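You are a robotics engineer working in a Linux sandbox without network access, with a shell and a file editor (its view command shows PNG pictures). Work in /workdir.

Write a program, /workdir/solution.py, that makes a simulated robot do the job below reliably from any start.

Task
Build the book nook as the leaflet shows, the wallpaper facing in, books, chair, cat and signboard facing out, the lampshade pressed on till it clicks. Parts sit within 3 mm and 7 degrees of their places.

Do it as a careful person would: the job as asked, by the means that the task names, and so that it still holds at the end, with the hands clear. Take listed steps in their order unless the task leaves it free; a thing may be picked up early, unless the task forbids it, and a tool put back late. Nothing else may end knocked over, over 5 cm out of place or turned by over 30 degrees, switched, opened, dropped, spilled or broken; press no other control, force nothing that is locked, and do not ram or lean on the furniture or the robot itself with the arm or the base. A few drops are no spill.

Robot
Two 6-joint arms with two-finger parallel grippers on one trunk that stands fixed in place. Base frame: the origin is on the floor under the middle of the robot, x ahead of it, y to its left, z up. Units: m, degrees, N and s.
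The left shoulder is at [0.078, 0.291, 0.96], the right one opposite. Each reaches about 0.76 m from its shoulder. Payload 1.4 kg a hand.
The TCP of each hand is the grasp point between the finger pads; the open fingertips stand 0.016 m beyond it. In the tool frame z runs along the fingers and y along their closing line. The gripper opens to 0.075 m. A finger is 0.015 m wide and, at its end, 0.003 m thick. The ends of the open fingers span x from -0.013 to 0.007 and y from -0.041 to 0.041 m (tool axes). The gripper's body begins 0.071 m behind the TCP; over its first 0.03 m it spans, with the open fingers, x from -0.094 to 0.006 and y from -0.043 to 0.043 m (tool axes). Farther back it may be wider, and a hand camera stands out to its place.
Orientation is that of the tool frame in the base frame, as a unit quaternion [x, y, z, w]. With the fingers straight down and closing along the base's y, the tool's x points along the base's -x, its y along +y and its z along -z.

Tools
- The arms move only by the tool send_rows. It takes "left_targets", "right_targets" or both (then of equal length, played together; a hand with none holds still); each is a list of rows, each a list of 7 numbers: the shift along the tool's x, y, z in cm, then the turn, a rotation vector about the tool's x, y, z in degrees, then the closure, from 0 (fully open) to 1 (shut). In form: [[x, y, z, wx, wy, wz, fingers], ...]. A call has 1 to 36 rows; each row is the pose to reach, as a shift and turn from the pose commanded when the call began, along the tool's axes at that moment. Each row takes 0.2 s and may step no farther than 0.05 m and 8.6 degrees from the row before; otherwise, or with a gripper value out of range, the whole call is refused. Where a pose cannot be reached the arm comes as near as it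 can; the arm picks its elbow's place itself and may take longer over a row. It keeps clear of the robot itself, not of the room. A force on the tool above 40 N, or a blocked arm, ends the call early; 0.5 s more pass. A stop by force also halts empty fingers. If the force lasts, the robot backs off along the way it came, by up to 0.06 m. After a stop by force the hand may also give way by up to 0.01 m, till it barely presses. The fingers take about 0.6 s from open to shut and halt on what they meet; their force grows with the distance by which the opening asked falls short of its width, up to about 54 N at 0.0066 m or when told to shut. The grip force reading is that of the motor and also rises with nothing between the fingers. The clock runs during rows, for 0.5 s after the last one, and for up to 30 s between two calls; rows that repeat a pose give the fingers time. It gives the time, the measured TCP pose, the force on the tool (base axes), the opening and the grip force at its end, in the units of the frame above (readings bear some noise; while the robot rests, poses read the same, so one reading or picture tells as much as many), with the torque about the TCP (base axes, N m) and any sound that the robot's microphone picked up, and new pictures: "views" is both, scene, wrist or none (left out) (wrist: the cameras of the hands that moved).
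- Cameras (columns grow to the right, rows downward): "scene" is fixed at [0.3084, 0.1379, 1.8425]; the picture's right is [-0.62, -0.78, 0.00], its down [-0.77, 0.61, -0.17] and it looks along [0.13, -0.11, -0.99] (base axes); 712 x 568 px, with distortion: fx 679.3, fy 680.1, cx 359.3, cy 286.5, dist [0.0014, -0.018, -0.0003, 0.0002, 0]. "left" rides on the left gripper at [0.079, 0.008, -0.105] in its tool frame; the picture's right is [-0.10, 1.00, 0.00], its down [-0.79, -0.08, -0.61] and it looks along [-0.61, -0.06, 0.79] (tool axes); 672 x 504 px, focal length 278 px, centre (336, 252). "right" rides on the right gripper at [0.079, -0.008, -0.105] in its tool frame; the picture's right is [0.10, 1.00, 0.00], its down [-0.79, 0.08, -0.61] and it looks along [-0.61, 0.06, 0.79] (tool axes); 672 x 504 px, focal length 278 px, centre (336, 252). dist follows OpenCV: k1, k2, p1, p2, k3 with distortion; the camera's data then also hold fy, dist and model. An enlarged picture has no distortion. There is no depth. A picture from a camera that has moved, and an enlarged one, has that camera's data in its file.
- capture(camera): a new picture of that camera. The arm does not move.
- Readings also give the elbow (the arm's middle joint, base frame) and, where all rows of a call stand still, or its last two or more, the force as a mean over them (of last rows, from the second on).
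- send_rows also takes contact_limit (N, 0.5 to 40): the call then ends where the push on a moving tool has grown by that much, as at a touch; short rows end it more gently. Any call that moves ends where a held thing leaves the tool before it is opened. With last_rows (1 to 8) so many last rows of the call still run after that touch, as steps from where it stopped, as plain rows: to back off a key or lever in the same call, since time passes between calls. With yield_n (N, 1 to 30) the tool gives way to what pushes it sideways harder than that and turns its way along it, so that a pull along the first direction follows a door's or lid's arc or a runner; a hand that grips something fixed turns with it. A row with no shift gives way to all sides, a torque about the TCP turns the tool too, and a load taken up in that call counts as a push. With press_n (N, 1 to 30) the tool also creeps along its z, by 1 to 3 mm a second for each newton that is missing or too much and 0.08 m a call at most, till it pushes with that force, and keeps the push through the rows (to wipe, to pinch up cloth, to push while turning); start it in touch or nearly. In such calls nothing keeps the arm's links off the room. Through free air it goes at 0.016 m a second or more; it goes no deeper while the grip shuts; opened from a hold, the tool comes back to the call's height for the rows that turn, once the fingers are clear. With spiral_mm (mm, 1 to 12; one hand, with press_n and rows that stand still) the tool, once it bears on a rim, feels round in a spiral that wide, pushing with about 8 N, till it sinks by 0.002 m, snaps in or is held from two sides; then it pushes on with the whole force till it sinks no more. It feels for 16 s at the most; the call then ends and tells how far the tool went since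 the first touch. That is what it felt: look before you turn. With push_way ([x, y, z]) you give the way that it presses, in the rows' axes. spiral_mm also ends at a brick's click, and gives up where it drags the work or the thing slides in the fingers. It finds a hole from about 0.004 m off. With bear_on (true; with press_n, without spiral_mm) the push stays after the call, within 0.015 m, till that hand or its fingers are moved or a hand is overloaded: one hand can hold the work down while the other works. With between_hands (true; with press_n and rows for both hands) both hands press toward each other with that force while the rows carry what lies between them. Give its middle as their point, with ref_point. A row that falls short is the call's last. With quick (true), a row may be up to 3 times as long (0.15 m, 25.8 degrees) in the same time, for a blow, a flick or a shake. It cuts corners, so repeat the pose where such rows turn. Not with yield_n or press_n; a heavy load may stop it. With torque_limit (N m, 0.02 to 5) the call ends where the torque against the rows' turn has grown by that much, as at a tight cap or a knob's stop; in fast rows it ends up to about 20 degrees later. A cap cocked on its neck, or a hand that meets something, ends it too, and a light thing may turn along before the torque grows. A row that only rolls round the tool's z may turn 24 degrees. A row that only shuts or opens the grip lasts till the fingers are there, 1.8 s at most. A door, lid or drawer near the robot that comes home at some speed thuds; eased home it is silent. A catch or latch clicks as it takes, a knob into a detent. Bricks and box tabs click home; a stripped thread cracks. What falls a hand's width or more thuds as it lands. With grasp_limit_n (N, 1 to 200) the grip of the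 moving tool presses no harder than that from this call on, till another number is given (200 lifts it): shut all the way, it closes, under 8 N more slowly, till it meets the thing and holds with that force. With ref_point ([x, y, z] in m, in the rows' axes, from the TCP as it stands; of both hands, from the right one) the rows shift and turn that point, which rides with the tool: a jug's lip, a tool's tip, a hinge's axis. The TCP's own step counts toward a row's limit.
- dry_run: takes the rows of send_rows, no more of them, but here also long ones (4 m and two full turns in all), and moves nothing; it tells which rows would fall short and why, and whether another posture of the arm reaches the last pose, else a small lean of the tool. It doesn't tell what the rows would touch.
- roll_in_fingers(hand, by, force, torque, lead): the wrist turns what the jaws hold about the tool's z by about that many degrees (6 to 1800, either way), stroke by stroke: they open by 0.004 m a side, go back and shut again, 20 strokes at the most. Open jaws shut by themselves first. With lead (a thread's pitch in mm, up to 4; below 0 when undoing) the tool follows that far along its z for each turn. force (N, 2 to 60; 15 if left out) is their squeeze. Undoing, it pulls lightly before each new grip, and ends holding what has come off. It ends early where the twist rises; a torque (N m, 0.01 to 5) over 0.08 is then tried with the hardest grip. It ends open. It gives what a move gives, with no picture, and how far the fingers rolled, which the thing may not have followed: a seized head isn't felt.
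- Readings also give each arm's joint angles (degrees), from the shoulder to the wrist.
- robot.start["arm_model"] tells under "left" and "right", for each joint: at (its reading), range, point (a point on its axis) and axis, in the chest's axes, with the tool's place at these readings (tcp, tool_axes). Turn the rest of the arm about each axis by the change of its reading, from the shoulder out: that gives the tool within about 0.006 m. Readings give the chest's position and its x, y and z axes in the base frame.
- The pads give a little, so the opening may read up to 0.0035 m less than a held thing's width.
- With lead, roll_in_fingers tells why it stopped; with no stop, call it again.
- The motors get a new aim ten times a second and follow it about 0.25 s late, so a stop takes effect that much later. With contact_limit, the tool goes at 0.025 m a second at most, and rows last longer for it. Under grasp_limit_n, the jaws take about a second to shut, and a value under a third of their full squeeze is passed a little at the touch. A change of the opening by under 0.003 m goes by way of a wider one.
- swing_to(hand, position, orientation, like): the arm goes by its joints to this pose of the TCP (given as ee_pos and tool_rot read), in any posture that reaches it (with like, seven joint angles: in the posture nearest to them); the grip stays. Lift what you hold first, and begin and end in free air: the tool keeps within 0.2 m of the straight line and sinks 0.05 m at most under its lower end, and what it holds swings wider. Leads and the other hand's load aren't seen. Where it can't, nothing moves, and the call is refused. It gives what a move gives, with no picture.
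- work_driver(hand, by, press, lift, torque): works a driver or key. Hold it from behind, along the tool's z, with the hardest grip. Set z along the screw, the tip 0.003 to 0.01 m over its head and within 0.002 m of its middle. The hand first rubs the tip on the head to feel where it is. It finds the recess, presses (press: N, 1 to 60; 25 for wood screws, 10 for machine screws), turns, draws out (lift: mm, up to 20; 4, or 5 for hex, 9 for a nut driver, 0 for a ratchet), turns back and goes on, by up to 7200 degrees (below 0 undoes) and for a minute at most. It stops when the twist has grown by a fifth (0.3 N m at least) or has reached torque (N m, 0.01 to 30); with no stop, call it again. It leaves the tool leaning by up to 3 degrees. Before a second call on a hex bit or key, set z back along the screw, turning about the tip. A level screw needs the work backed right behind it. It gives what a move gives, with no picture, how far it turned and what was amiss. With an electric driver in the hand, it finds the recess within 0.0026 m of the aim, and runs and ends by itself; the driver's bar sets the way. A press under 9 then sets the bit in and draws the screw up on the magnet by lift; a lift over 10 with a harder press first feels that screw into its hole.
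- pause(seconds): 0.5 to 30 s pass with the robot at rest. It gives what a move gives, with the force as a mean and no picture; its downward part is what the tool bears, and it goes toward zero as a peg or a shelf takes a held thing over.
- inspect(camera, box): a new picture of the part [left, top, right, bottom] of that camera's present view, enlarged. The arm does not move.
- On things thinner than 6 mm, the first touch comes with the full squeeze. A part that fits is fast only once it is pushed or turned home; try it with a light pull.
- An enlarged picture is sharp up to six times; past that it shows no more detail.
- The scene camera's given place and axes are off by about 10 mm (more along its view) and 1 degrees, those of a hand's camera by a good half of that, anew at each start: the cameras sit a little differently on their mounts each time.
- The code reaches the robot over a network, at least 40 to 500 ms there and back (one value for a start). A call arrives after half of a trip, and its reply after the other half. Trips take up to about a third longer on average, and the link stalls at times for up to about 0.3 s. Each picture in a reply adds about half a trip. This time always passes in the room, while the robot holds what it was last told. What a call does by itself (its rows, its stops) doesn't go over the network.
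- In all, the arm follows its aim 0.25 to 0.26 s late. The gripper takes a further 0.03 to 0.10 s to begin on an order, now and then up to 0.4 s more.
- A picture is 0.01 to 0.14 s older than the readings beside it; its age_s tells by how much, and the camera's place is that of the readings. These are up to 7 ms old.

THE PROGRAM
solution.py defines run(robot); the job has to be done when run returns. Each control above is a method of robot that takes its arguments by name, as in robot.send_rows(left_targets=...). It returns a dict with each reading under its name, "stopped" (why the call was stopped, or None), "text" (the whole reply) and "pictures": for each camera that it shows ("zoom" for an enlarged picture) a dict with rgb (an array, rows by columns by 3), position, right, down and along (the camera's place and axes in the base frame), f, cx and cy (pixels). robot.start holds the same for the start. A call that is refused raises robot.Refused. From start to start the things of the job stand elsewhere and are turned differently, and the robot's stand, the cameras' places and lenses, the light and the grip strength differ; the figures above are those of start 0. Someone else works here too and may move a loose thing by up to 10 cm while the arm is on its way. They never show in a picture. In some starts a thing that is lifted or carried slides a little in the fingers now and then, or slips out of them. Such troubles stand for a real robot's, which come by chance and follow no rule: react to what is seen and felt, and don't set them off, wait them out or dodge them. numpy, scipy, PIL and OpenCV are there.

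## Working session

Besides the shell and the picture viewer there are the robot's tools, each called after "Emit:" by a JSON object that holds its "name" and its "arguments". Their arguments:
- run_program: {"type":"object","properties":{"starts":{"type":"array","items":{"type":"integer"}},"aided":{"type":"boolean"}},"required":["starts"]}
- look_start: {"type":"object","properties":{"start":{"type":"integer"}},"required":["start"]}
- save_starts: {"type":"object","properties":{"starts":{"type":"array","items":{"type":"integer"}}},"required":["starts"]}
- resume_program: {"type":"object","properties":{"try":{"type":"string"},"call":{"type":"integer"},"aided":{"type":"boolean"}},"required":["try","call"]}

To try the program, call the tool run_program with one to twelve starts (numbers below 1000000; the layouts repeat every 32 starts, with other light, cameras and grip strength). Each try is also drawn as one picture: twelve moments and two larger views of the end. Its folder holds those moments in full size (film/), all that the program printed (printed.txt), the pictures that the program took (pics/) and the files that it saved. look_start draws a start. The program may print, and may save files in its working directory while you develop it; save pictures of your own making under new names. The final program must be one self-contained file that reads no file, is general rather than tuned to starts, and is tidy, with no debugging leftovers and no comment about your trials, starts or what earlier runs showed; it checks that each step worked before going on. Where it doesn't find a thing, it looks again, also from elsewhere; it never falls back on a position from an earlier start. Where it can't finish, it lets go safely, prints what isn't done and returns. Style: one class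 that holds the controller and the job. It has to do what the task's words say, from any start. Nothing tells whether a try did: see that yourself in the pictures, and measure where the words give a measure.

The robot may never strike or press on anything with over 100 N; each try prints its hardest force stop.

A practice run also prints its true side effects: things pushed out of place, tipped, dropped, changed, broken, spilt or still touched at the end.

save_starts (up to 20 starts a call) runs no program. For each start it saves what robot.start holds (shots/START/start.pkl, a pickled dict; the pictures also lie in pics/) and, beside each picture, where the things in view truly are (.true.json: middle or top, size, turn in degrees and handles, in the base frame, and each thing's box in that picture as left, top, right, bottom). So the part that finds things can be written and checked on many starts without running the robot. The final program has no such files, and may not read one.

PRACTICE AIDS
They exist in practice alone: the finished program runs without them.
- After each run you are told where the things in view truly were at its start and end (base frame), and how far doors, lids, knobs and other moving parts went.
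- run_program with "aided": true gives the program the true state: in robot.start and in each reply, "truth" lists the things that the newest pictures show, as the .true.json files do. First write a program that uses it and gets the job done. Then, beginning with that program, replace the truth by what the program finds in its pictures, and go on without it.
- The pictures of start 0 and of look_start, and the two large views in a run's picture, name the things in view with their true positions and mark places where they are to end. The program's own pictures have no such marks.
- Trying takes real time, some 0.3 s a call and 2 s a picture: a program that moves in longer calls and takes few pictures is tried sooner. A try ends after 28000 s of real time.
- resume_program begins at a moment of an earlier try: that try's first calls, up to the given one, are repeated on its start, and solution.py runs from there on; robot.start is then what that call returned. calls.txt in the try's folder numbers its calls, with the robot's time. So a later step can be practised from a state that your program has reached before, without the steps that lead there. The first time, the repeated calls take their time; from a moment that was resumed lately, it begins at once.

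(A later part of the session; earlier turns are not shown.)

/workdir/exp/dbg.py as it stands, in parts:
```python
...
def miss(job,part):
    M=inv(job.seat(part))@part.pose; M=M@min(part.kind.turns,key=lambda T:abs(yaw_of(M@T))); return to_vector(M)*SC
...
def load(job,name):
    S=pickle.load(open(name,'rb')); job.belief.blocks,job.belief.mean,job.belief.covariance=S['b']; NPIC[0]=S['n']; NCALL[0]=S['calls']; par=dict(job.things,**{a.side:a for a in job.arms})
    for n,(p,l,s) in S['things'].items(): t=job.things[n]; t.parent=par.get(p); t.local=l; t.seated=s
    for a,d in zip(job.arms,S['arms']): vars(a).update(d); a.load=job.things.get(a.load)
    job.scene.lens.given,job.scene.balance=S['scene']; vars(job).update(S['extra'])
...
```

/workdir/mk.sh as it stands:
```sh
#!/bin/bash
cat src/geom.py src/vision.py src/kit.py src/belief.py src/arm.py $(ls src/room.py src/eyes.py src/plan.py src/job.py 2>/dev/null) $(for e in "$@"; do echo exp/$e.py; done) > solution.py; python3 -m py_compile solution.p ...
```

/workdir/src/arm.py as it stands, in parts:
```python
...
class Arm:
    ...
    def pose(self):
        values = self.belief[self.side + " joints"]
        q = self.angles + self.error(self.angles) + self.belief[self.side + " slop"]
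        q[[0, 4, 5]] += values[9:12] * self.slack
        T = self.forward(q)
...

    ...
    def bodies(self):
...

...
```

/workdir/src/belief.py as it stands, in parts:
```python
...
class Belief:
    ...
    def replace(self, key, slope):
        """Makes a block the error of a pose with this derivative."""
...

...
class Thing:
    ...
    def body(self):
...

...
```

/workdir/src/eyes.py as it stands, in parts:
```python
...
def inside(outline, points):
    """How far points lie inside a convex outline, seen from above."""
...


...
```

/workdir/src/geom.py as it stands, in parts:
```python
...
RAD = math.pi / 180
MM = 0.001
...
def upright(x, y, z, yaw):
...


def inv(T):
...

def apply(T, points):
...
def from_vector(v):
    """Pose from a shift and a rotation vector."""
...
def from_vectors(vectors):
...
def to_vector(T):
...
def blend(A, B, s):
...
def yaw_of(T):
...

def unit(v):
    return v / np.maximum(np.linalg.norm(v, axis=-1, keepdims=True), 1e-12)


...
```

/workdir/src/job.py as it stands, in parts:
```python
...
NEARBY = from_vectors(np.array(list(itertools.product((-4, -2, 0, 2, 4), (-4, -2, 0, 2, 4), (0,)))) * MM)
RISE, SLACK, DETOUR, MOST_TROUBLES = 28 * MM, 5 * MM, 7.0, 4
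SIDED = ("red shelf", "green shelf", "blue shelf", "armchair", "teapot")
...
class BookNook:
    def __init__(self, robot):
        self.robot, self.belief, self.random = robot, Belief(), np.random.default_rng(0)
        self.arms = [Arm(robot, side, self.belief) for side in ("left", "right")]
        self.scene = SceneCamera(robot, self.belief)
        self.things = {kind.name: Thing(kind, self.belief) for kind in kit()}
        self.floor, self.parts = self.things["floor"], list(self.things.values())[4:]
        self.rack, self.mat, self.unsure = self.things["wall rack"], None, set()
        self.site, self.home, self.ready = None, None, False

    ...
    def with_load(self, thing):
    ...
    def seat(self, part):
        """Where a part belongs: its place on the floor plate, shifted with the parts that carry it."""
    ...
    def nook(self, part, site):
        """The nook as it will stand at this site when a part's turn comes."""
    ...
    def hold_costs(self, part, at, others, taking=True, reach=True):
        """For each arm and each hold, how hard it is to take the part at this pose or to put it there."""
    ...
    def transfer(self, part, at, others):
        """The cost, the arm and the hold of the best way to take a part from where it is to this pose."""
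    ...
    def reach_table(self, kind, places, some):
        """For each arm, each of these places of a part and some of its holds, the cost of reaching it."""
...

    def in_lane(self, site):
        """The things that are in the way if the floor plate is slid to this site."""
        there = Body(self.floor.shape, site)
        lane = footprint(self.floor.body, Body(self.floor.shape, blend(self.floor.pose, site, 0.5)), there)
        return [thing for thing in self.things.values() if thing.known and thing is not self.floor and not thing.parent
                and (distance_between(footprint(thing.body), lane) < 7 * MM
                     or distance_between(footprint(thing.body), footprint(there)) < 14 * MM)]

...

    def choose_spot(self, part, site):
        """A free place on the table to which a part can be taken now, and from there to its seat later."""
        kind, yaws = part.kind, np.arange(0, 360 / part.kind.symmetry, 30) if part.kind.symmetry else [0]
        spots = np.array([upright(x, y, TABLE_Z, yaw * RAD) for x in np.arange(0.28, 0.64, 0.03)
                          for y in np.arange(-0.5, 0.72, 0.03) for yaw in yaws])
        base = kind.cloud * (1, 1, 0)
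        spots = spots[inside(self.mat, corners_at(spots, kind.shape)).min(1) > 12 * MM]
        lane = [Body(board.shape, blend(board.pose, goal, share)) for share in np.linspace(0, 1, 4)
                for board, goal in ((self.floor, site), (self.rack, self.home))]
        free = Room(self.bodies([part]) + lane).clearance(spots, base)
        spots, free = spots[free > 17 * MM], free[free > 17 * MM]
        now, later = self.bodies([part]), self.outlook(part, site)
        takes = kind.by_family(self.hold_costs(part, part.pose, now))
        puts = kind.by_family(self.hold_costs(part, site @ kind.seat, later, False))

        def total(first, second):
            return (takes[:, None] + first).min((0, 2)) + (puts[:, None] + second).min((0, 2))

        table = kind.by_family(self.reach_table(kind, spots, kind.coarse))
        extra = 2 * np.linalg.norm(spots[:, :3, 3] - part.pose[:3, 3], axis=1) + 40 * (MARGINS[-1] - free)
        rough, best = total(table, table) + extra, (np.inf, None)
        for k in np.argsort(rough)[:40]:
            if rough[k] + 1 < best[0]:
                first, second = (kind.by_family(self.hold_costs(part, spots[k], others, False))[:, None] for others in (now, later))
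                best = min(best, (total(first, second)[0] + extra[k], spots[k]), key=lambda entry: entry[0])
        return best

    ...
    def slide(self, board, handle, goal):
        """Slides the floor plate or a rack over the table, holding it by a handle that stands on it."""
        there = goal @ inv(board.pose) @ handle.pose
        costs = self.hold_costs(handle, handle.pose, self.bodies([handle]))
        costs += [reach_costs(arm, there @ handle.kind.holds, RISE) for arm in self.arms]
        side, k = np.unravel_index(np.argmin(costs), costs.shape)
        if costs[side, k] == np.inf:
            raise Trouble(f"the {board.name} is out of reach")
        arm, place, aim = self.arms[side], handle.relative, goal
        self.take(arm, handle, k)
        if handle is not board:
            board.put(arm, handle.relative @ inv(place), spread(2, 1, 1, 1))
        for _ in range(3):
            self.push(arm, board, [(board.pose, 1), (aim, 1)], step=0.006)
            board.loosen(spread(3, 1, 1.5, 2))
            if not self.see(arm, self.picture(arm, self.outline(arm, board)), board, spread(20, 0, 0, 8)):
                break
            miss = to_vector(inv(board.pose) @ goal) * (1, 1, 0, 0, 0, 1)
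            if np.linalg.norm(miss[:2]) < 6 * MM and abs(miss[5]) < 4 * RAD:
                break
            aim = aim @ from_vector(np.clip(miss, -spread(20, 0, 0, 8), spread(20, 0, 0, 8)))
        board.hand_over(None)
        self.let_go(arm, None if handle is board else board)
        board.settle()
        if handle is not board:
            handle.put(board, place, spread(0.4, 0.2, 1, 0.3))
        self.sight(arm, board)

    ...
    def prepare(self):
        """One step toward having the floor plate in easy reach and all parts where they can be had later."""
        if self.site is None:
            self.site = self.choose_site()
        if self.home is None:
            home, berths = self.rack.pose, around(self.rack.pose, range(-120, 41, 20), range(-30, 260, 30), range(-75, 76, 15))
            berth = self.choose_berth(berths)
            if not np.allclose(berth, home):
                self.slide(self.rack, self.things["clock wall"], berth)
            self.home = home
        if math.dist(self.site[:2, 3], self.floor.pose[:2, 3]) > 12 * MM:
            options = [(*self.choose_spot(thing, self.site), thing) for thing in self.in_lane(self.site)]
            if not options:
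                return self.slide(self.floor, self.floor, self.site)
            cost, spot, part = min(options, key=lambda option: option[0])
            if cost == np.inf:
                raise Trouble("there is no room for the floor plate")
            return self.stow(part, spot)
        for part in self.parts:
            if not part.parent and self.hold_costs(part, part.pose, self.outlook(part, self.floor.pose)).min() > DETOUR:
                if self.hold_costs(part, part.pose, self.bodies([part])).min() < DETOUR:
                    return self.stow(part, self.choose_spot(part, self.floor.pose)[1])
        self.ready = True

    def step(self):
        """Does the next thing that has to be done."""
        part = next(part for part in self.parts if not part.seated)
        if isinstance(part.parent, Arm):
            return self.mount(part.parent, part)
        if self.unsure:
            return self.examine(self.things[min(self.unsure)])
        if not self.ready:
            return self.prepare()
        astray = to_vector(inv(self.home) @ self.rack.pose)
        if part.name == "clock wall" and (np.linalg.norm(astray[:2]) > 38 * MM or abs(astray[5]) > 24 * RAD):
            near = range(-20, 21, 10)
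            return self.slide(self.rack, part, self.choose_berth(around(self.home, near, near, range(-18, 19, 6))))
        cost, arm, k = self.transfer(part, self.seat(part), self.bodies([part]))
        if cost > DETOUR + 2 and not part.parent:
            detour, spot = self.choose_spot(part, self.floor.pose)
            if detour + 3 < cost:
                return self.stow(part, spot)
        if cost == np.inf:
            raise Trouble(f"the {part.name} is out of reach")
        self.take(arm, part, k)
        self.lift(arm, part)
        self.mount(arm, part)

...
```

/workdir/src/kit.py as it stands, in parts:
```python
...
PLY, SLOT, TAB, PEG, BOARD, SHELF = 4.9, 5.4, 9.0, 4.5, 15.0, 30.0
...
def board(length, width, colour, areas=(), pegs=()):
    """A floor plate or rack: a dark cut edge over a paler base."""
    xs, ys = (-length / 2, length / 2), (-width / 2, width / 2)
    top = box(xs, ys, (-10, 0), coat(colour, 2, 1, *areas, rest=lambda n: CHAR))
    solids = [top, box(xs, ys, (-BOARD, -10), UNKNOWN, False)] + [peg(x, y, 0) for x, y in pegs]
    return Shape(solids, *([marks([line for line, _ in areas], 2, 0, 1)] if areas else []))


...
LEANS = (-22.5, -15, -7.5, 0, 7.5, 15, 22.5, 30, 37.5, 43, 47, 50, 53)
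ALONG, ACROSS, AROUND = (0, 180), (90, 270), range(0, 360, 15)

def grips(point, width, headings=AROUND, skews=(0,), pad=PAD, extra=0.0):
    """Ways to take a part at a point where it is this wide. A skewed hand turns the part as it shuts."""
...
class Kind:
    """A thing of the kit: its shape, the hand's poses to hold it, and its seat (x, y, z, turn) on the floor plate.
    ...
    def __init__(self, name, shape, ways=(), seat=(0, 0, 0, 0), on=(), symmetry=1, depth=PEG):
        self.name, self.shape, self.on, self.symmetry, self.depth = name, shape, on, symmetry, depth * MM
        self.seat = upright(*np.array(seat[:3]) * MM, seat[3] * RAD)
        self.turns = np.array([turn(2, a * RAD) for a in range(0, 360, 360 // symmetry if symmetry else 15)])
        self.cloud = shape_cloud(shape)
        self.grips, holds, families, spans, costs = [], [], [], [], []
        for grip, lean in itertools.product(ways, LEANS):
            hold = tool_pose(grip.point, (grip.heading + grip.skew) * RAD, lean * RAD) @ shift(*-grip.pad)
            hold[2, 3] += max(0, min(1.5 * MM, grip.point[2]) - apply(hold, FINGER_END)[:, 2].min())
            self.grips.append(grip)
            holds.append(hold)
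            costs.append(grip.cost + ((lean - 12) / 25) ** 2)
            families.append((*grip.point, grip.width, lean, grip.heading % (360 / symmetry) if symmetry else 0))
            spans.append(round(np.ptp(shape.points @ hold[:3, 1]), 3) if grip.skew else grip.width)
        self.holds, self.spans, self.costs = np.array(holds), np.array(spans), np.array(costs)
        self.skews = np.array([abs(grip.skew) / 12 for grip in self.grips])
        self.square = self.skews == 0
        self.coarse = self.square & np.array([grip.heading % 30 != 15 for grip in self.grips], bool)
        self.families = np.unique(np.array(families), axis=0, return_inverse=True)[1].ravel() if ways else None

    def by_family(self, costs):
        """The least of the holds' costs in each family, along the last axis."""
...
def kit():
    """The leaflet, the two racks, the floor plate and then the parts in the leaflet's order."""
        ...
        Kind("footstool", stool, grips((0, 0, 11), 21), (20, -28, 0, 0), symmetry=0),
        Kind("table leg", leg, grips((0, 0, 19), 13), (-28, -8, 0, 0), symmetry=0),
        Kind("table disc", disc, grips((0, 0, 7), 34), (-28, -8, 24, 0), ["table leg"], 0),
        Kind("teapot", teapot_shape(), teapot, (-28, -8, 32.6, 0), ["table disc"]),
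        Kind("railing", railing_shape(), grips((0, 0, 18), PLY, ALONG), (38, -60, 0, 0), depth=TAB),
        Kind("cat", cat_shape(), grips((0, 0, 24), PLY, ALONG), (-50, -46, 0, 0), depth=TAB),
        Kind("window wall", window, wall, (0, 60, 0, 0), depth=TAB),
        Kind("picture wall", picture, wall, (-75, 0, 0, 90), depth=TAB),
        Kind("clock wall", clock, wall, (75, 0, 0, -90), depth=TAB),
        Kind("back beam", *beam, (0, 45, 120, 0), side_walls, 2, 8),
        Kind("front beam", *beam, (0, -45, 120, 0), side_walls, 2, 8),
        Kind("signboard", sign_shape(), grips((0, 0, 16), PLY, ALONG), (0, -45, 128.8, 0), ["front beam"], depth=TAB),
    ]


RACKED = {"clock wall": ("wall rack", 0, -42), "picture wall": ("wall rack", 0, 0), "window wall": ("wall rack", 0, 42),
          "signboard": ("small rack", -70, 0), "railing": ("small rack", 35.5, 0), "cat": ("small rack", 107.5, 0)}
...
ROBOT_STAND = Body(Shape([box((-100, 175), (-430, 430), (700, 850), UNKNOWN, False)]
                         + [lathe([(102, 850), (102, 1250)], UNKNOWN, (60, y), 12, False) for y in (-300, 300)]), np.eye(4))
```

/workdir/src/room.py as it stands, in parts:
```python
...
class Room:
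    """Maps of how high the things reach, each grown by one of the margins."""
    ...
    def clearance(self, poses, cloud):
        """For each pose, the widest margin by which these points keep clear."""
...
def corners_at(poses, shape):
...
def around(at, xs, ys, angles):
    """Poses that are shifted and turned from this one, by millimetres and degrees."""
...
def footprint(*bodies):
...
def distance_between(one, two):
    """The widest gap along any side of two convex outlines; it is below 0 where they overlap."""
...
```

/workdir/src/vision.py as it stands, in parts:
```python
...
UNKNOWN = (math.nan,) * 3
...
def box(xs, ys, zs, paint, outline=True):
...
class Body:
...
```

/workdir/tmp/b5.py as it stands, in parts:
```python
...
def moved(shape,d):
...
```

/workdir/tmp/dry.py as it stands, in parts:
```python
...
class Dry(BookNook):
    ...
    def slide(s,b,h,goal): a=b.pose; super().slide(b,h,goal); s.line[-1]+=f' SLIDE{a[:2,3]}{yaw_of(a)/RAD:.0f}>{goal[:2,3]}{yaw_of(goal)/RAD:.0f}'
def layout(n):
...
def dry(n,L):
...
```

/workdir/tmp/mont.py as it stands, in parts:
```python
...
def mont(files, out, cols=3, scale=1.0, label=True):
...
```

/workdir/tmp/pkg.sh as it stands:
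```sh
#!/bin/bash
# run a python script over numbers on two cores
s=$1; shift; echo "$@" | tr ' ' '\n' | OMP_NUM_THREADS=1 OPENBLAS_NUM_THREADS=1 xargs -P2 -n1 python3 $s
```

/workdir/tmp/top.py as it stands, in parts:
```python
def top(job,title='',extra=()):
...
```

```bash
cd /workdir && python3 - <<'E'
def sub(path,a,b):
    s=open(path).read(); assert s.count(a)>=1,(path,a); open(path,'w').write(s.replace(a,b,1))
K='src/kit.py'
sub(K,'''            spans.append(round(np.ptp(shape.points @ hold[:3, 1]), 3) if grip.skew else grip.width)''',
'''            x, y, z = apply(inv(hold), self.cloud).T
            between = (x < 10 * MM) & (x > 0.9 * np.minimum(z, 0) - 24 * MM)
            spans.append(round(2 * np.abs(y[between]).max(), 3) if grip.skew else grip.width)''')
sub(K,'''        Kind("clock wall", clock, wall,''','''        Kind("clock wall", clock, wall + grips((0, 0, 107), PLY, ALONG, skews[1:], extra=2 * DETOUR),''')
sub(K,'''ALONG, ACROSS, AROUND =''','''DETOUR = 7.0
ALONG, ACROSS, AROUND =''')
sub('src/job.py','RISE, SLACK, DETOUR, MOST_TROUBLES = 28 * MM, 5 * MM, 7.0, 4','RISE, SLACK, MOST_TROUBLES = 28 * MM, 5 * MM, 4')
sub(K,'''    solids = [top, box(xs, ys, (-BOARD, -10), UNKNOWN, False)]''','''    solids = [top, box(xs, ys, (-BOARD, -10), UNKNOWN, False)]''')
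E
grep -n "def shape_cloud" -A6 src/geom.py src/vision.py | head; cat > tmp/t10.py <<'E'
exec(open('/workdir/tmp/new.py').read())
# correct the scene-camera layouts with the truth
for n in (32,33,34,35,38,40,41,43):
    L=pickle.load(open(f'tmp/lay{n}.pkl','rb')); tr=pickle.load(open(f'runs/012_start{n}/D.pkl','rb'))['start']['truth']
    if L.get('fixed'): continue
    A,B=[],[]
    for t in tr:
        nm=t['name'][6:]
        if nm in L['poses']: A.append([*L['poses'][nm][:2,3],1]); B.append(t['centre'][:2])
    M=np.linalg.lstsq(np.array(A),np.array(B),rcond=None)[0]; print(n,len(A),np.abs(np.array(A)@M-B).max().round(4),(np.array(A)@M-np.array(A)[:,:2]).mean(0)*1e3)
    for k,T in L['poses'].items(): L['poses'][k]=upright(*np.r_[T[:2,3],1]@M,T[2,3],yaw_of(T)+(M[0,1]-M[1,0])/2)
    L['mat']=np.c_[L['mat'],np.ones(len(L['mat']))]@M; L['fixed']=1; pickle.dump(L,open(f'tmp/lay{n}.pkl','wb'))
E
python3 tmp/t10.py; cat tmp/top.py; tmp/pkg.sh tmp/dry.py 33 34 43 32 2>&1 | cut -c1-1100
```

```text
src/vision.py:72:def shape_cloud(shape):
src/vision.py-73-    """Points along the edges of a shape, some 5 mm apart."""
src/vision.py-74-    ends = np.concatenate([solid.edges[:, :2] for solid in shape.solids])
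src/vision.py-75-    points = np.concatenate([np.linspace(a, b, int(np.linalg.norm(b - a) / (5 * MM)) + 2) for a, b in ends] + [shape.points])
src/vision.py-76-    return points[np.unique(np.round(points / (4 * MM)), axis=0, return_index=True)[1]]
src/vision.py-77-
src/vision.py-78-
32 13 0.0007 [ 3.78 14.55]
33 13 0.0006 [ 6.97 -3.63]
34 13 0.001 [-37.24  -8.55]
35 13 0.1269 [ 8.02 -1.59]
38 13 0.0004 [ 8.82 -4.25]
40 13 0.1285 [-5.99 -5.08]
41 13 0.0004 [-13.75 -16.55]
43 13 0.0014 [-32.26  11.62]
def top(job,title='',extra=()):
    im=np.full((430,760,3),255,np.uint8); P=lambda p:np.int32(np.c_[(0.82-p[:,1])*520,(0.85-p[:,0])*520])
    cv2.polylines(im,[P(job.mat)],True,(0,160,0))
    for t in job.things.values():
        if t.known:
            cv2.polylines(im,[P(footprint(t.body))],True,(0,0,0) if t.name not in RACKED else (0,0,255))
            if not t.parent: cv2.putText(im,t.name[:6],tuple(P(t.pose[None,:2,3])[0].tolist()),0,.35,(255,0,0))
    for b in extra: cv2.polylines(im,[P(footprint(b))],True,(255,0,255))
    for a in job.arms:
        c=tuple(P(a.base[None])[0].tolist()); cv2.circle(im,c,4,(0,0,0),-1); cv2.circle(im,c,260,(200,200,200)); cv2.circle(im,c,int(.68*520),(200,200,200))
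    cv2.putText(im,title,(5,420),0,.5,(0,0,0)); return im
33 FAIL the cat is out of reach sim 408s pics 108 cpu 29s 
    clock wa l l38 c9.5 SLIDE[0.62 0.22]-92>[0.54 0.4 ]-62 | front be l l8 c0.2 STOW[0.37 0.16] | back bea r l8 c0.2 STOW[ 0.49 -0.23] | floor r l30 c0.5 SLIDE[ 0.59 -0.02]-175>[ 0.44 -0.03]-163 | red shel r l15 c0.3+0.0+0.0 | green sh r l47 c2.8 STOW[ 0.55 -0.26] | green sh r l15 c0.3+0.0+0.0 | blue she r l15 c0.4+0.0+0.0 | pot plan r l22 c0.2+0.0+0.1 | lamp sta r l15 c0.0+0.2+0.0 | lampshad r l30 c0.3+0.0+0.0 | armchair r l15 c0.0 STOW[ 0.43 -0.26] | armchair r l-8 c0.3+0.2+1.2 | footstoo r l8 c0.0+0.2+0.1 | table le r l43 c1.3+0.5+0.2 | table di r l-8 c0.3+1.1+1.2 | teapot r l30 c0.4+0.3+1.2 | railing l l-8 c1.0+0.2+0.1
34 FAIL the clock wall is out of reach sim 450s pics 125 cpu 33s 
    clock wa l l38 c1.4 SLIDE[0.62 0.31]-71>[0.62 0.28]-11 | front be l l8 c0.2 STOW[0.43 0.55] | back bea l l8 c0.2 STOW[0.37 0.25] | floor l l15 c0.2 SLIDE[0.55 0.09]-90>[0.4  0.02]-90 | red shel r l22 c0.5+0.2+0.0 | green sh r l43 c1.0+0.3+0.1 | blue she r l22 c0.1+0.3+0.0 | pot plan r l22 c0.4+0.0+0.1 | lamp sta r l15 c0.0+0.0+0.0 | lampshad r l8 c0.0+0.0+0.1 | armchair r l43 c3.4+0.3+3.1 | footstoo r l8 c0.0+0.3+1.2 | table le r l43 c0.8+0.1+0.2 | table di r l47 c2.5+0.4+0.0 | teapot r l38 c1.9+0.3+3.1 | railing l l8 c0.3+0.1+0.1 | cat l l8 c0.4+0.2+0.1 | window w l l30 c0.5+0.3+0.0 | picture  l l30 c0.3+0.2+0.0 | clock wa l l30 c0.3 SLIDE[0.62 0.28]-11>[0.62 0.29]-53
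Traceback (most recent call last):
  File "/workdir/tmp/dry.py", line 51, in <module>
    job,r=dry(n,layout(n)); print(r,'\n   ',' | '.join(job.line),flush=True)
          ~~~^^^^^^^^^^^^^
  File "/workdir/tmp/dry.py", line 45, in dry
    job.step()
    ~~~~~~~~^^
  File "/workdir/src/job.py", line 712, in step
    return self.prepare()
           ~~~~~~~~~~~~^^
  File "/workdir/src/job.py", line 691, in prepare
    options = [(*self.choose_spot(thing, self.site), thing) for thing in self.in_lane(self.site)]
                 ~~~~~~~~~~~~~~~~^^^^^^^^^^^^^^^^^^
  File "/workdir/src/job.py", line 421, in choose_spot
    now, later = self.bodies([part]), self.outlook(part, site)
                                      ~~~~~~~~~~~~^^^^^^^^^^^^
  File "/workdir/src/job.py", line 314, in outlook
    return self.nook(part, site) + self.bodies([self.floor] + self.parts[:self.parts.index(part) + 1])
           ~~~~~~~~~^^^^^^^^^^^^
  File "/workdir/src/job.py", line 310, in nook
    for one in self.parts[:self.parts.index(part)]]
                           ~~~~~~~~~~~~~~~~^^^^^^
ValueError: <__main__.Thing object at 0x7fea77b3b4d0> is not in list
43 ok sim 642s pics 157 cpu 35s 
    clock wa l l8 c0.3 SLIDE[0.54 0.31]-95>[0.5 0.4]-95 | front be l l8 c1.3 STOW[ 0.34 -0.08] | back bea l l8 c0.2 STOW[0.43 0.61] | floor l l15 c0.2 SLIDE[0.55 0.11]-91>[0.4  0.12]-91 | red shel l l38 c0.8+0.1+0.1 | green sh l l43 c1.0+0.1+0.1 | blue she r l43 c1.4+0.2+0.0 | pot plan l l15 c0.2+0.0+0.1 | lamp sta r l22 c0.1+0.1+0.0 | lampshad r l30 c0.3+0.0+0.0 | armchair l l47 c1.9 STOW[0.61 0.04] | armchair r l50 c1.3+0.3+0.2 | footstoo r l0 c0.1+0.4+0.1 | table le r l43 c0.8+0.2+0.2 | table di l l38 c0.6+0.0+0.2 | teapot r l38 c0.9+0.1+1.1 | railing l l22 c2.4+0.2+0.1 | cat l l15 c0.4+0.3+0.1 | window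 w l l0 c1.4+0.2+0.0 | picture  l l8 c0.4+0.0+0.0 | clock wa l l8 c0.2 SLIDE[0.5 0.4]-95>[0.52 0.33]-101 | clock wa l l8 c0.2+0.1+0.0 | back bea l l8 c0.0+0.2+1.1 | front be l l0 c0.3+0.1+0.0 | signboar l l0 c0.5+0.1+0.0
```

```bash
cd /workdir && cat > tmp/d4.py <<'E'
__name__='x'
exec(open('/workdir/tmp/dry.py').read()); exec(open('/workdir/tmp/top.py').read())
ims=[]
for n in map(int,sys.argv[1:]):
    try: job,r=dry(n,layout(n))
    except Exception as e: print(e); continue
    print(r); ims.append(top(job,r))
    part=next((p for p in job.parts if not p.seated),None)
    if part:
        k=part.kind
        for nm,c in (('take',job.hold_costs(part,part.pose,job.bodies([part]))),('take reach',job.hold_costs(part,part.pose,[ROBOT_STAND])),('put',job.hold_costs(part,job.seat(part),job.bodies([part]),False))):
            for side in (0,1): print(nm,side,[(k.grips[i].heading,round(k.grips[i].point[0]*1e3),LEANS[i%len(LEANS)],round(c[side,i],1)) for i in np.flatnonzero(np.isfinite(c[side])&k.square&(np.array([g.point[0] for g in k.grips])==0))])
mont(ims,'/workdir/tmp/a.png',2)
E
OMP_NUM_THREADS=1 python3 tmp/d4.py 33 34 | sed 's/np.float64//g' | cut -c1-500
```

```text
33 FAIL the cat is out of reach sim 408s pics 108 cpu 28s
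take 0 [(0, 0, -7.5, (1.0)), (0, 0, 0, (0.3)), (0, 0, 7.5, (0.2)), (0, 0, 15, (0.2)), (0, 0, 22.5, (0.3)), (0, 0, 30, (0.5)), (0, 0, 37.5, (0.8)), (0, 0, 43, (1.2)), (180, 0, -22.5, (3.3))]
take 1 []
take reach 0 [(0, 0, -7.5, (1.0)), (0, 0, 0, (0.3)), (0, 0, 7.5, (0.2)), (0, 0, 15, (0.2)), (0, 0, 22.5, (0.3)), (0, 0, 30, (0.5)), (0, 0, 37.5, (0.8)), (0, 0, 43, (1.1)), (0, 0, 47, (1.4)), (0, 0, 50, (1.5)), (0, 0, 53, (1.7)), (180, 0, -22.5, (3.2))]
take reach 1 [(180, 0, 43, (1.9)), (180, 0, 47, (1.6)), (180, 0, 50, (1.6)), (180, 0, 53, (1.7))]
put 0 [(180, 0, 0, (3.0)), (180, 0, 7.5, (0.3)), (180, 0, 15, (0.3)), (180, 0, 22.5, (1.4)), (180, 0, 30, (1.6)), (180, 0, 37.5, (2.0)), (180, 0, 43, (2.3)), (180, 0, 47, (3.9)), (180, 0, 50, (4.1)), (180, 0, 53, (4.3))]
put 1 [(180, 0, 15, (0.5)), (180, 0, 22.5, (1.3)), (180, 0, 30, (1.5)), (180, 0, 37.5, (1.9)), (180, 0, 43, (2.1)), (180, 0, 47, (3.7)), (180, 0, 50, (3.9)), (180, 0, 53, (4.1))]
34 FAIL the clock wall is out of reach sim 450s pics 125 cpu 25s
take 0 [(0, 0, 22.5, (1.4)), (0, 0, 30, (0.5)), (0, 0, 37.5, (0.8)), (0, 0, 43, (1.2)), (0, 0, 47, (1.4)), (0, 0, 50, (2.4)), (0, 0, 53, (2.6))]
take 1 []
take reach 0 [(0, 0, 22.5, (1.4)), (0, 0, 30, (0.5)), (0, 0, 37.5, (0.8)), (0, 0, 43, (1.2)), (0, 0, 47, (1.4)), (0, 0, 50, (2.4)), (0, 0, 53, (2.6))]
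take reach 1 []
put 0 [(180, 0, 15, (0.3)), (180, 0, 22.5, (0.3)), (180, 0, 30, (0.5)), (180, 0, 37.5, (0.8)), (180, 0, 43, (1.2)), (180, 0, 47, (1.4)), (180, 0, 50, (2.4)), (180, 0, 53, (2.6))]
put 1 [(180, 0, 0, (0.2)), (180, 0, 7.5, (0.1)), (180, 0, 15, (0.1)), (180, 0, 22.5, (0.3)), (180, 0, 30, (0.5)), (180, 0, 37.5, (0.7)), (180, 0, 43, (1.1)), (180, 0, 47, (1.3)), (180, 0, 50, (2.3)), (180, 0, 53, (2.5))]
```

View /workdir/tmp/a.png

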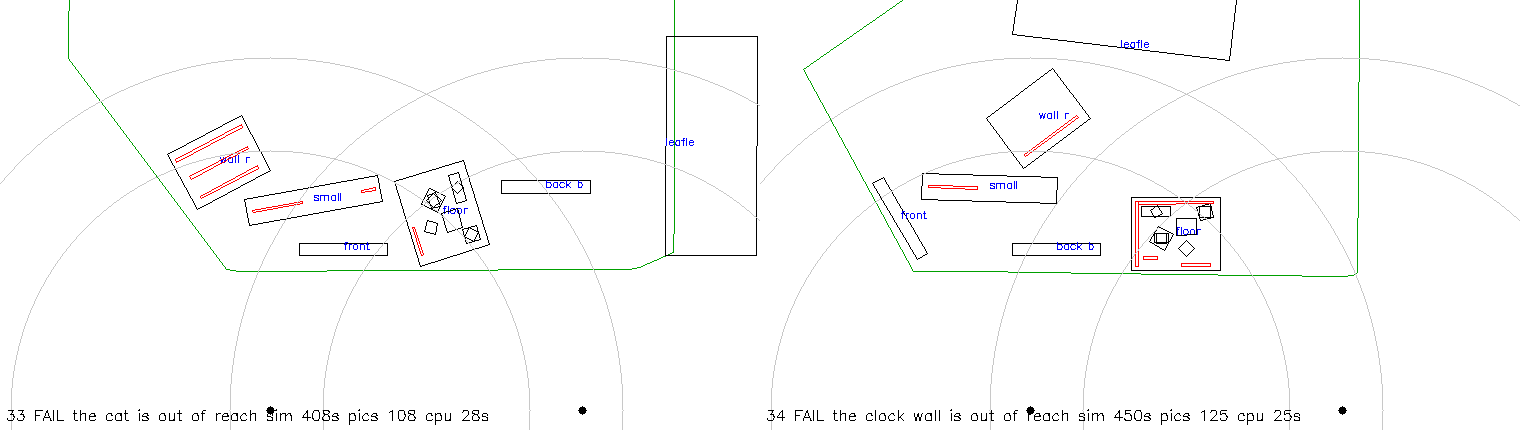

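```bash
cd /workdir && cat > tmp/ed.py <<'E'
def sub(path,a,b,cnt=1):
    path='/workdir/'+path; s=open(path).read(); assert s.count(a)>=1,(path,a); open(path,'w').write(s.replace(a,b) if cnt==0 else s.replace(a,b,cnt))
def between(path,a,b,new):
    path='/workdir/'+path; s=open(path).read(); i=s.index(a); j=s.index(b,i) if b else len(s); open(path,'w').write(s[:i]+new+s[j:])
J,A,R,K,Y,V,B='src/job.py','src/arm.py','src/room.py','src/kit.py','src/eyes.py','src/vision.py','src/belief.py'
E
python3 - <<'E'
exec(open('/workdir/tmp/ed.py').read())
between(J,'    def in_lane(self','    def choose_spot(self','''    def lane(self, board, goal):
        """The floor plate or a rack at some places on its way to this pose."""
        return [Body(board.shape, blend(board.pose, goal, share)) for share in np.linspace(0, 1, 6)]

    def in_lane(self, site):
        """The things that are in the way if the floor plate is slid to this site."""
        outlines = [footprint(body) for body in self.lane(self.floor, site)]
        return [thing for thing in self.things.values() if thing is not self.floor and not thing.parent
                for outline in [footprint(thing.body)] if math.dist(outline.mean(0), site[:2, 3]) < 0.45
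                and any(distance_between(outline, one) < margin * MM for one, margin in zip(outlines[1:], (5, 7, 7, 7, 14)))]

    def berths(self, homeward, others=()):
        """Poses to which the wall rack can be slid: any near ones, or those that still count as its own place."""
        rack, steps = self.rack, range(-36, 37, 12)
        if homeward:
            berths = around(self.home, steps, steps, range(-21, 22, 7))
            berths = berths[np.linalg.norm(berths[:, :2, 3] - self.home[:2, 3], axis=1) < 39 * MM]
        else:
            berths = around(rack.pose, range(-120, 41, 20), range(-30, 260, 30), range(-75, 76, 15))
        room = Room(self.bodies(self.with_load(rack)) + list(others))
        least = min(4 * MM, room.clearance(rack.pose[None], rack.kind.cloud)[0])
        berths = berths[inside(self.mat, corners_at(berths, rack.shape)).min(1) > -10 * MM]
        ways = np.array([to_vector(inv(rack.pose) @ berth) for berth in berths])
        for share in np.linspace(1, 0, 8, endpoint=False):
            ways = ways[room.clearance(rack.pose @ from_vectors(share * ways), rack.kind.cloud) >= least]
        return rack.pose @ from_vectors(np.r_[np.zeros((1, 6)), ways])

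    def choose_site(self):
        """Where to build, so that each part can be taken to its seat and few things have to be moved."""
        here, kind = self.floor.pose, self.floor.kind
        sites = around(upright(0, 0, here[2, 3], yaw_of(here)), range(380, 530, 20), range(-80, 190, 25),
                       (0, -12, 12, -28, 28, -45, 45, -65, 65, -90, 90))
        sites = np.r_[[here], sites[inside(self.mat, corners_at(sites, kind.shape)).min(1) > 3 * MM]]
        slides = self.hold_costs(self.floor, here, self.bodies([self.floor]))[:, None] + self.reach_table(kind, sites, kind.coarse)
        totals = 3 + slides.min((0, 2)) + [np.linalg.norm(to_vector(inv(here) @ site) * (10, 10, 0, 0, 0, 2)) for site in sites]
        totals[0], berths = 0, [self.berths(homeward) for homeward in (False, True)]
        for count, part in enumerate(sorted(self.parts, key=lambda part: part.name not in RACKED)):
            kind = part.kind
            if count == len(RACKED):
                totals[1:] += [sum(DETOUR if thing in self.parts else np.inf for thing in self.in_lane(site))
                               if total < totals.min() + 30 else np.inf for site, total in zip(sites[1:], totals[1:])]
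                sites, totals = sites[np.isfinite(totals)], totals[np.isfinite(totals)]
            if part.parent is self.rack:
                takes = self.reach_table(kind, berths[part.name == "clock wall"] @ part.relative, kind.coarse).min(1)
            else:
                takes = self.hold_costs(part, part.pose, self.bodies([part, self.floor] + self.with_load(self.rack)))
            takes = np.minimum(kind.by_family(takes), np.inf if part.name in RACKED else DETOUR)
            puts = kind.by_family(self.reach_table(kind, sites @ kind.seat, kind.coarse)
                                  + self.hold_costs(part, here @ kind.seat, self.nook(part, here), False, False)[:, None])
            totals += np.minimum((takes[:, None] + puts).min((0, 2)), 10 * DETOUR)
        return sites[np.argmin(totals)]

    def choose_berth(self, homeward):
        """Where to slide the wall rack to, so that its walls and the parts around it can be had."""
        rack, handle, walls = self.rack, self.things["clock wall"], self.with_load(self.rack)[1:]
        berths = self.berths(homeward, [] if homeward else self.lane(self.floor, self.site))
        slides = (self.hold_costs(handle, handle.pose, self.bodies([handle]))[:, None]
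                  + self.reach_table(handle.kind, berths @ handle.relative, handle.kind.costs < np.inf))
        costs = 4 + np.minimum(slides.min((0, 2)), 20 * DETOUR)
        costs += [np.linalg.norm(to_vector(inv(self.home) @ berth) * (10, 10, 0, 0, 0, 1.5)) for berth in berths]
        costs[0] = np.inf if homeward else 0
        for wall in [handle] if homeward else [wall for wall in walls if wall is not handle]:
            kind = wall.kind
            puts = kind.by_family(self.hold_costs(wall, self.site @ kind.seat, self.nook(wall, self.site), False))
            takes = kind.by_family(self.reach_table(kind, berths @ wall.relative, kind.coarse) + kind.costs / 2)
            costs += np.minimum((takes + puts[:, None]).min((0, 2)), 10 * DETOUR)
        near = [part for part in self.parts[:self.parts.index(handle)] if not part.seated
                and math.dist(part.pose[:3, 3], rack.pose[:3, 3]) < 0.25]

        def total(k):
            there = [Body(one.shape, berths[k] @ inv(rack.pose) @ one.pose, one.name) for one in [rack] + walls]
            bodies = {body.name: body for body in self.bodies() + there}
            return costs[k] + sum(min(self.hold_costs(part, bodies[part.name].pose, [
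                body for body in bodies.values() if body.name != part.name]).min(), 8 * DETOUR) for part in near)

        order, tried = list(np.argsort(costs)), []
        while order and len(tried) < 7:
            tried.append(order[0])
            order = [k for k in order if math.dist(berths[k][:3, 3], berths[tried[-1]][:3, 3]) > 45 * MM]
        return berths[min(tried, key=total)]

''')
sub(J,'''        lane = [Body(board.shape, blend(board.pose, goal, share)) for share in np.linspace(0, 1, 4)
                for board, goal in ((self.floor, site), (self.rack, self.home))]
        free = Room(self.bodies([part]) + lane)''','''        free = Room(self.bodies([part]) + self.lane(self.floor, site) + self.lane(self.rack, self.home))''')
between(J,'        if self.site is None:\n            self.site = self.choose_site()','            if not options:','''        if self.site is None:
            self.home = self.rack.pose
            self.site = self.choose_site()
            self.berth = self.choose_berth(False)
        if is_off(self.rack.pose, self.berth, 10, 6):
            return self.slide(self.rack, self.things["clock wall"], self.berth)
        if is_off(self.floor.pose, self.site, 12, 6):
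            options = [(*self.choose_spot(thing, self.site), thing) for thing in self.in_lane(self.site) if thing in self.parts]
''')
between(J,'        astray = to_vector(','        cost, arm, k = self.transfer(part, self.seat','''        if part.name == "clock wall" and is_off(self.rack.pose, self.home, 44, 26):
            return self.slide(self.rack, part, self.choose_berth(True))
''')
sub(J,'self.site, self.home, self.ready = None, None, False','self.site, self.home, self.berth, self.ready = None, None, None, False')
sub(J,'''            miss = to_vector(inv(board.pose) @ goal) * (1, 1, 0, 0, 0, 1)
            if np.linalg.norm(miss[:2]) < 6 * MM and abs(miss[5]) < 4 * RAD:
                break
            aim = aim @ from_vector(np.clip(miss,''','''            if not is_off(board.pose, goal, 5, 3):
                break
            aim = aim @ from_vector(np.clip(to_vector(inv(board.pose) @ goal),''')
sub('src/geom.py','def unit(v)','''def is_off(A, B, millimetres, degrees):
    """Whether two poses differ by more than this, seen from above."""
    return math.dist(A[:2, 3], B[:2, 3]) > millimetres * MM or abs(yaw_of(inv(A) @ B)) > degrees * RAD


def unit(v)''')
E
tmp/pkg.sh tmp/dry.py 33 34 43 32 38 41 2>&1 | cut -c1-1100 | sed 's/ | [a-z ]* [lr] l[-0-9]* c[0-2]\.[0-9]+[01]\.[0-9]+[0-2]\.[0-9]//g'
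```

```text
34 FAIL the window wall is out of reach sim 433s pics 115 cpu 36s 
    clock wa l l38 c1.4 SLIDE[0.62 0.31]-71>[0.62 0.34]-11 | front be l l8 c0.2 STOW[0.43 0.55] | back bea r l15 c0.2 STOW[ 0.58 -0.26] | floor l l15 c0.2 SLIDE[0.55 0.09]-90>[0.44 0.02]-155 | green sh r l43 c1.0 STOW[ 0.55 -0.2 ] | table di r l50 c3.2+0.3+0.1 | teapot r l22 c0.3 STOW[ 0.46 -0.14]
33 ok sim 589s pics 159 cpu 43s 
    clock wa l l38 c9.5 SLIDE[0.62 0.22]-92>[0.6  0.25]-17 | front be l l8 c0.2 STOW[0.37 0.16] | back bea l l22 c0.4 STOW[0.52 0.4 ] | floor r l30 c0.5 SLIDE[ 0.59 -0.02]-175>[ 0.42 -0.06]-85 | green sh r l50 c6.5+0.2+0.1 | armchair r l15 c0.0 STOW[ 0.55 -0.23] | clock wa l l30 c9.5 SLIDE[0.6  0.25]-17>[0.59 0.24]-106
43 ok sim 657s pics 157 cpu 46s 
    clock wa l l15 c0.3 SLIDE[0.54 0.31]-95>[0.54 0.46]-20 | front be l l8 c1.3 STOW[ 0.34 -0.08] | back bea l l8 c0.2 STOW[0.43 0.61] | floor l l15 c0.2 SLIDE[0.55 0.11]-91>[0.4  0.12]-91 | armchair l l47 c1.9 STOW[0.61 0.04] | clock wa l l15 c0.1 SLIDE[0.54 0.46]-20>[0.54 0.31]-95
32 ok sim 660s pics 159 cpu 39s 
    clock wa l l0 c0.9 SLIDE[0.57 0.31]-102>[0.55 0.34]-57 | front be l l8 c0.2 STOW[0.46 0.58] | floor l l15 c0.2 SLIDE[0.56 0.11]-87>[0.5  0.12]-87 | red shel r l53 c6.3 STOW[ 0.4  -0.14] | teapot l l43 c5.1+0.4+1.1 | clock wa l l8 c0.2 SLIDE[0.55 0.34]-57>[0.55 0.31]-102 | back bea r l8 c3.1 STOW[ 0.46 -0.05]
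38 ok sim 689s pics 163 cpu 35s 
    clock wa l l22 c0.5 SLIDE[0.57 0.42]-65>[0.57 0.39]-20 | front be l l0 c0.3 STOW[0.46 0.28] | floor l l15 c0.3 SLIDE[0.57 0.15]-101>[0.5  0.12]-89 | red shel r l38 c1.0 STOW[ 0.4  -0.05] | green sh r l50 c4.3 STOW[ 0.4  -0.05] | pot plan l l50 c4.2+0.0+1.1 | clock wa l l15 c0.4 SLIDE[0.57 0.39]-20>[0.56 0.4 ]-79 | back bea l l8 c2.2 STOW[0.37 0.07]
41 FAIL the picture wall is out of reach sim 472s pics 114 cpu 40s 
    clock wa l l8 c0.3 SLIDE[0.49 0.25]-89>[0.51 0.37]-104 | floor l l22 c0.5 SLIDE[0.51 0.04]-87>[ 0.5  -0.01]-177 | pot plan r l38 c3.2 STOW[ 0.58 -0.26] | armchair r l22 c3.2 STOW[ 0.49 -0.2 ]
```

```bash
cd /workdir && ls && wc -l src/*.py exp/dbg.py && cat mk.sh && ls tmp | head -100
```

```text
__pycache__
exp
mk.sh
pics
runs
shots
solution.py
src
start0
tmp
   255 src/arm.py
   116 src/belief.py
   173 src/eyes.py
    92 src/geom.py
   760 src/job.py
   261 src/kit.py
   224 src/room.py
   294 src/vision.py
    95 exp/dbg.py
  2270 total
#!/bin/bash
cat src/geom.py src/vision.py src/kit.py src/belief.py src/arm.py $(ls src/room.py src/eyes.py src/plan.py src/job.py 2>/dev/null) $(for e in "$@"; do echo exp/$e.py; done) > solution.py; python3 -m py_compile solution.py; date
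V.pkl
a.png
a32.png
a36.png
a40.png
a41.png
b.png
b1.py
b2.py
b3.py
b4.py
b5.py
b6.py
b7.py
b8.py
cal.pkl
cal.py
cal10.txt
d2.py
d3.py
d4.py
dry.py
e4.py
e4b.py
ed.py
f.py
g.py
k.py
kfit.py
lay32.pkl
lay33.pkl
lay34.pkl
lay35.pkl
lay36.pkl
lay37.pkl
lay38.pkl
lay39.pkl
lay40.pkl
lay41.pkl
lay42.pkl
lay43.pkl
leaf.png
lib.py
m.jpg
m.py
m0.png
m1.png
mont.py
new.py
o.txt
parts_old.py
pkg.sh
r1.py
r2.py
r3.py
rect.py
t.py
t1.py
t10.py
t2.py
t3.py
t4.py
t5.py
t6.py
t7.py
t8.py
t9.py
top.py
v.py
x.py
```

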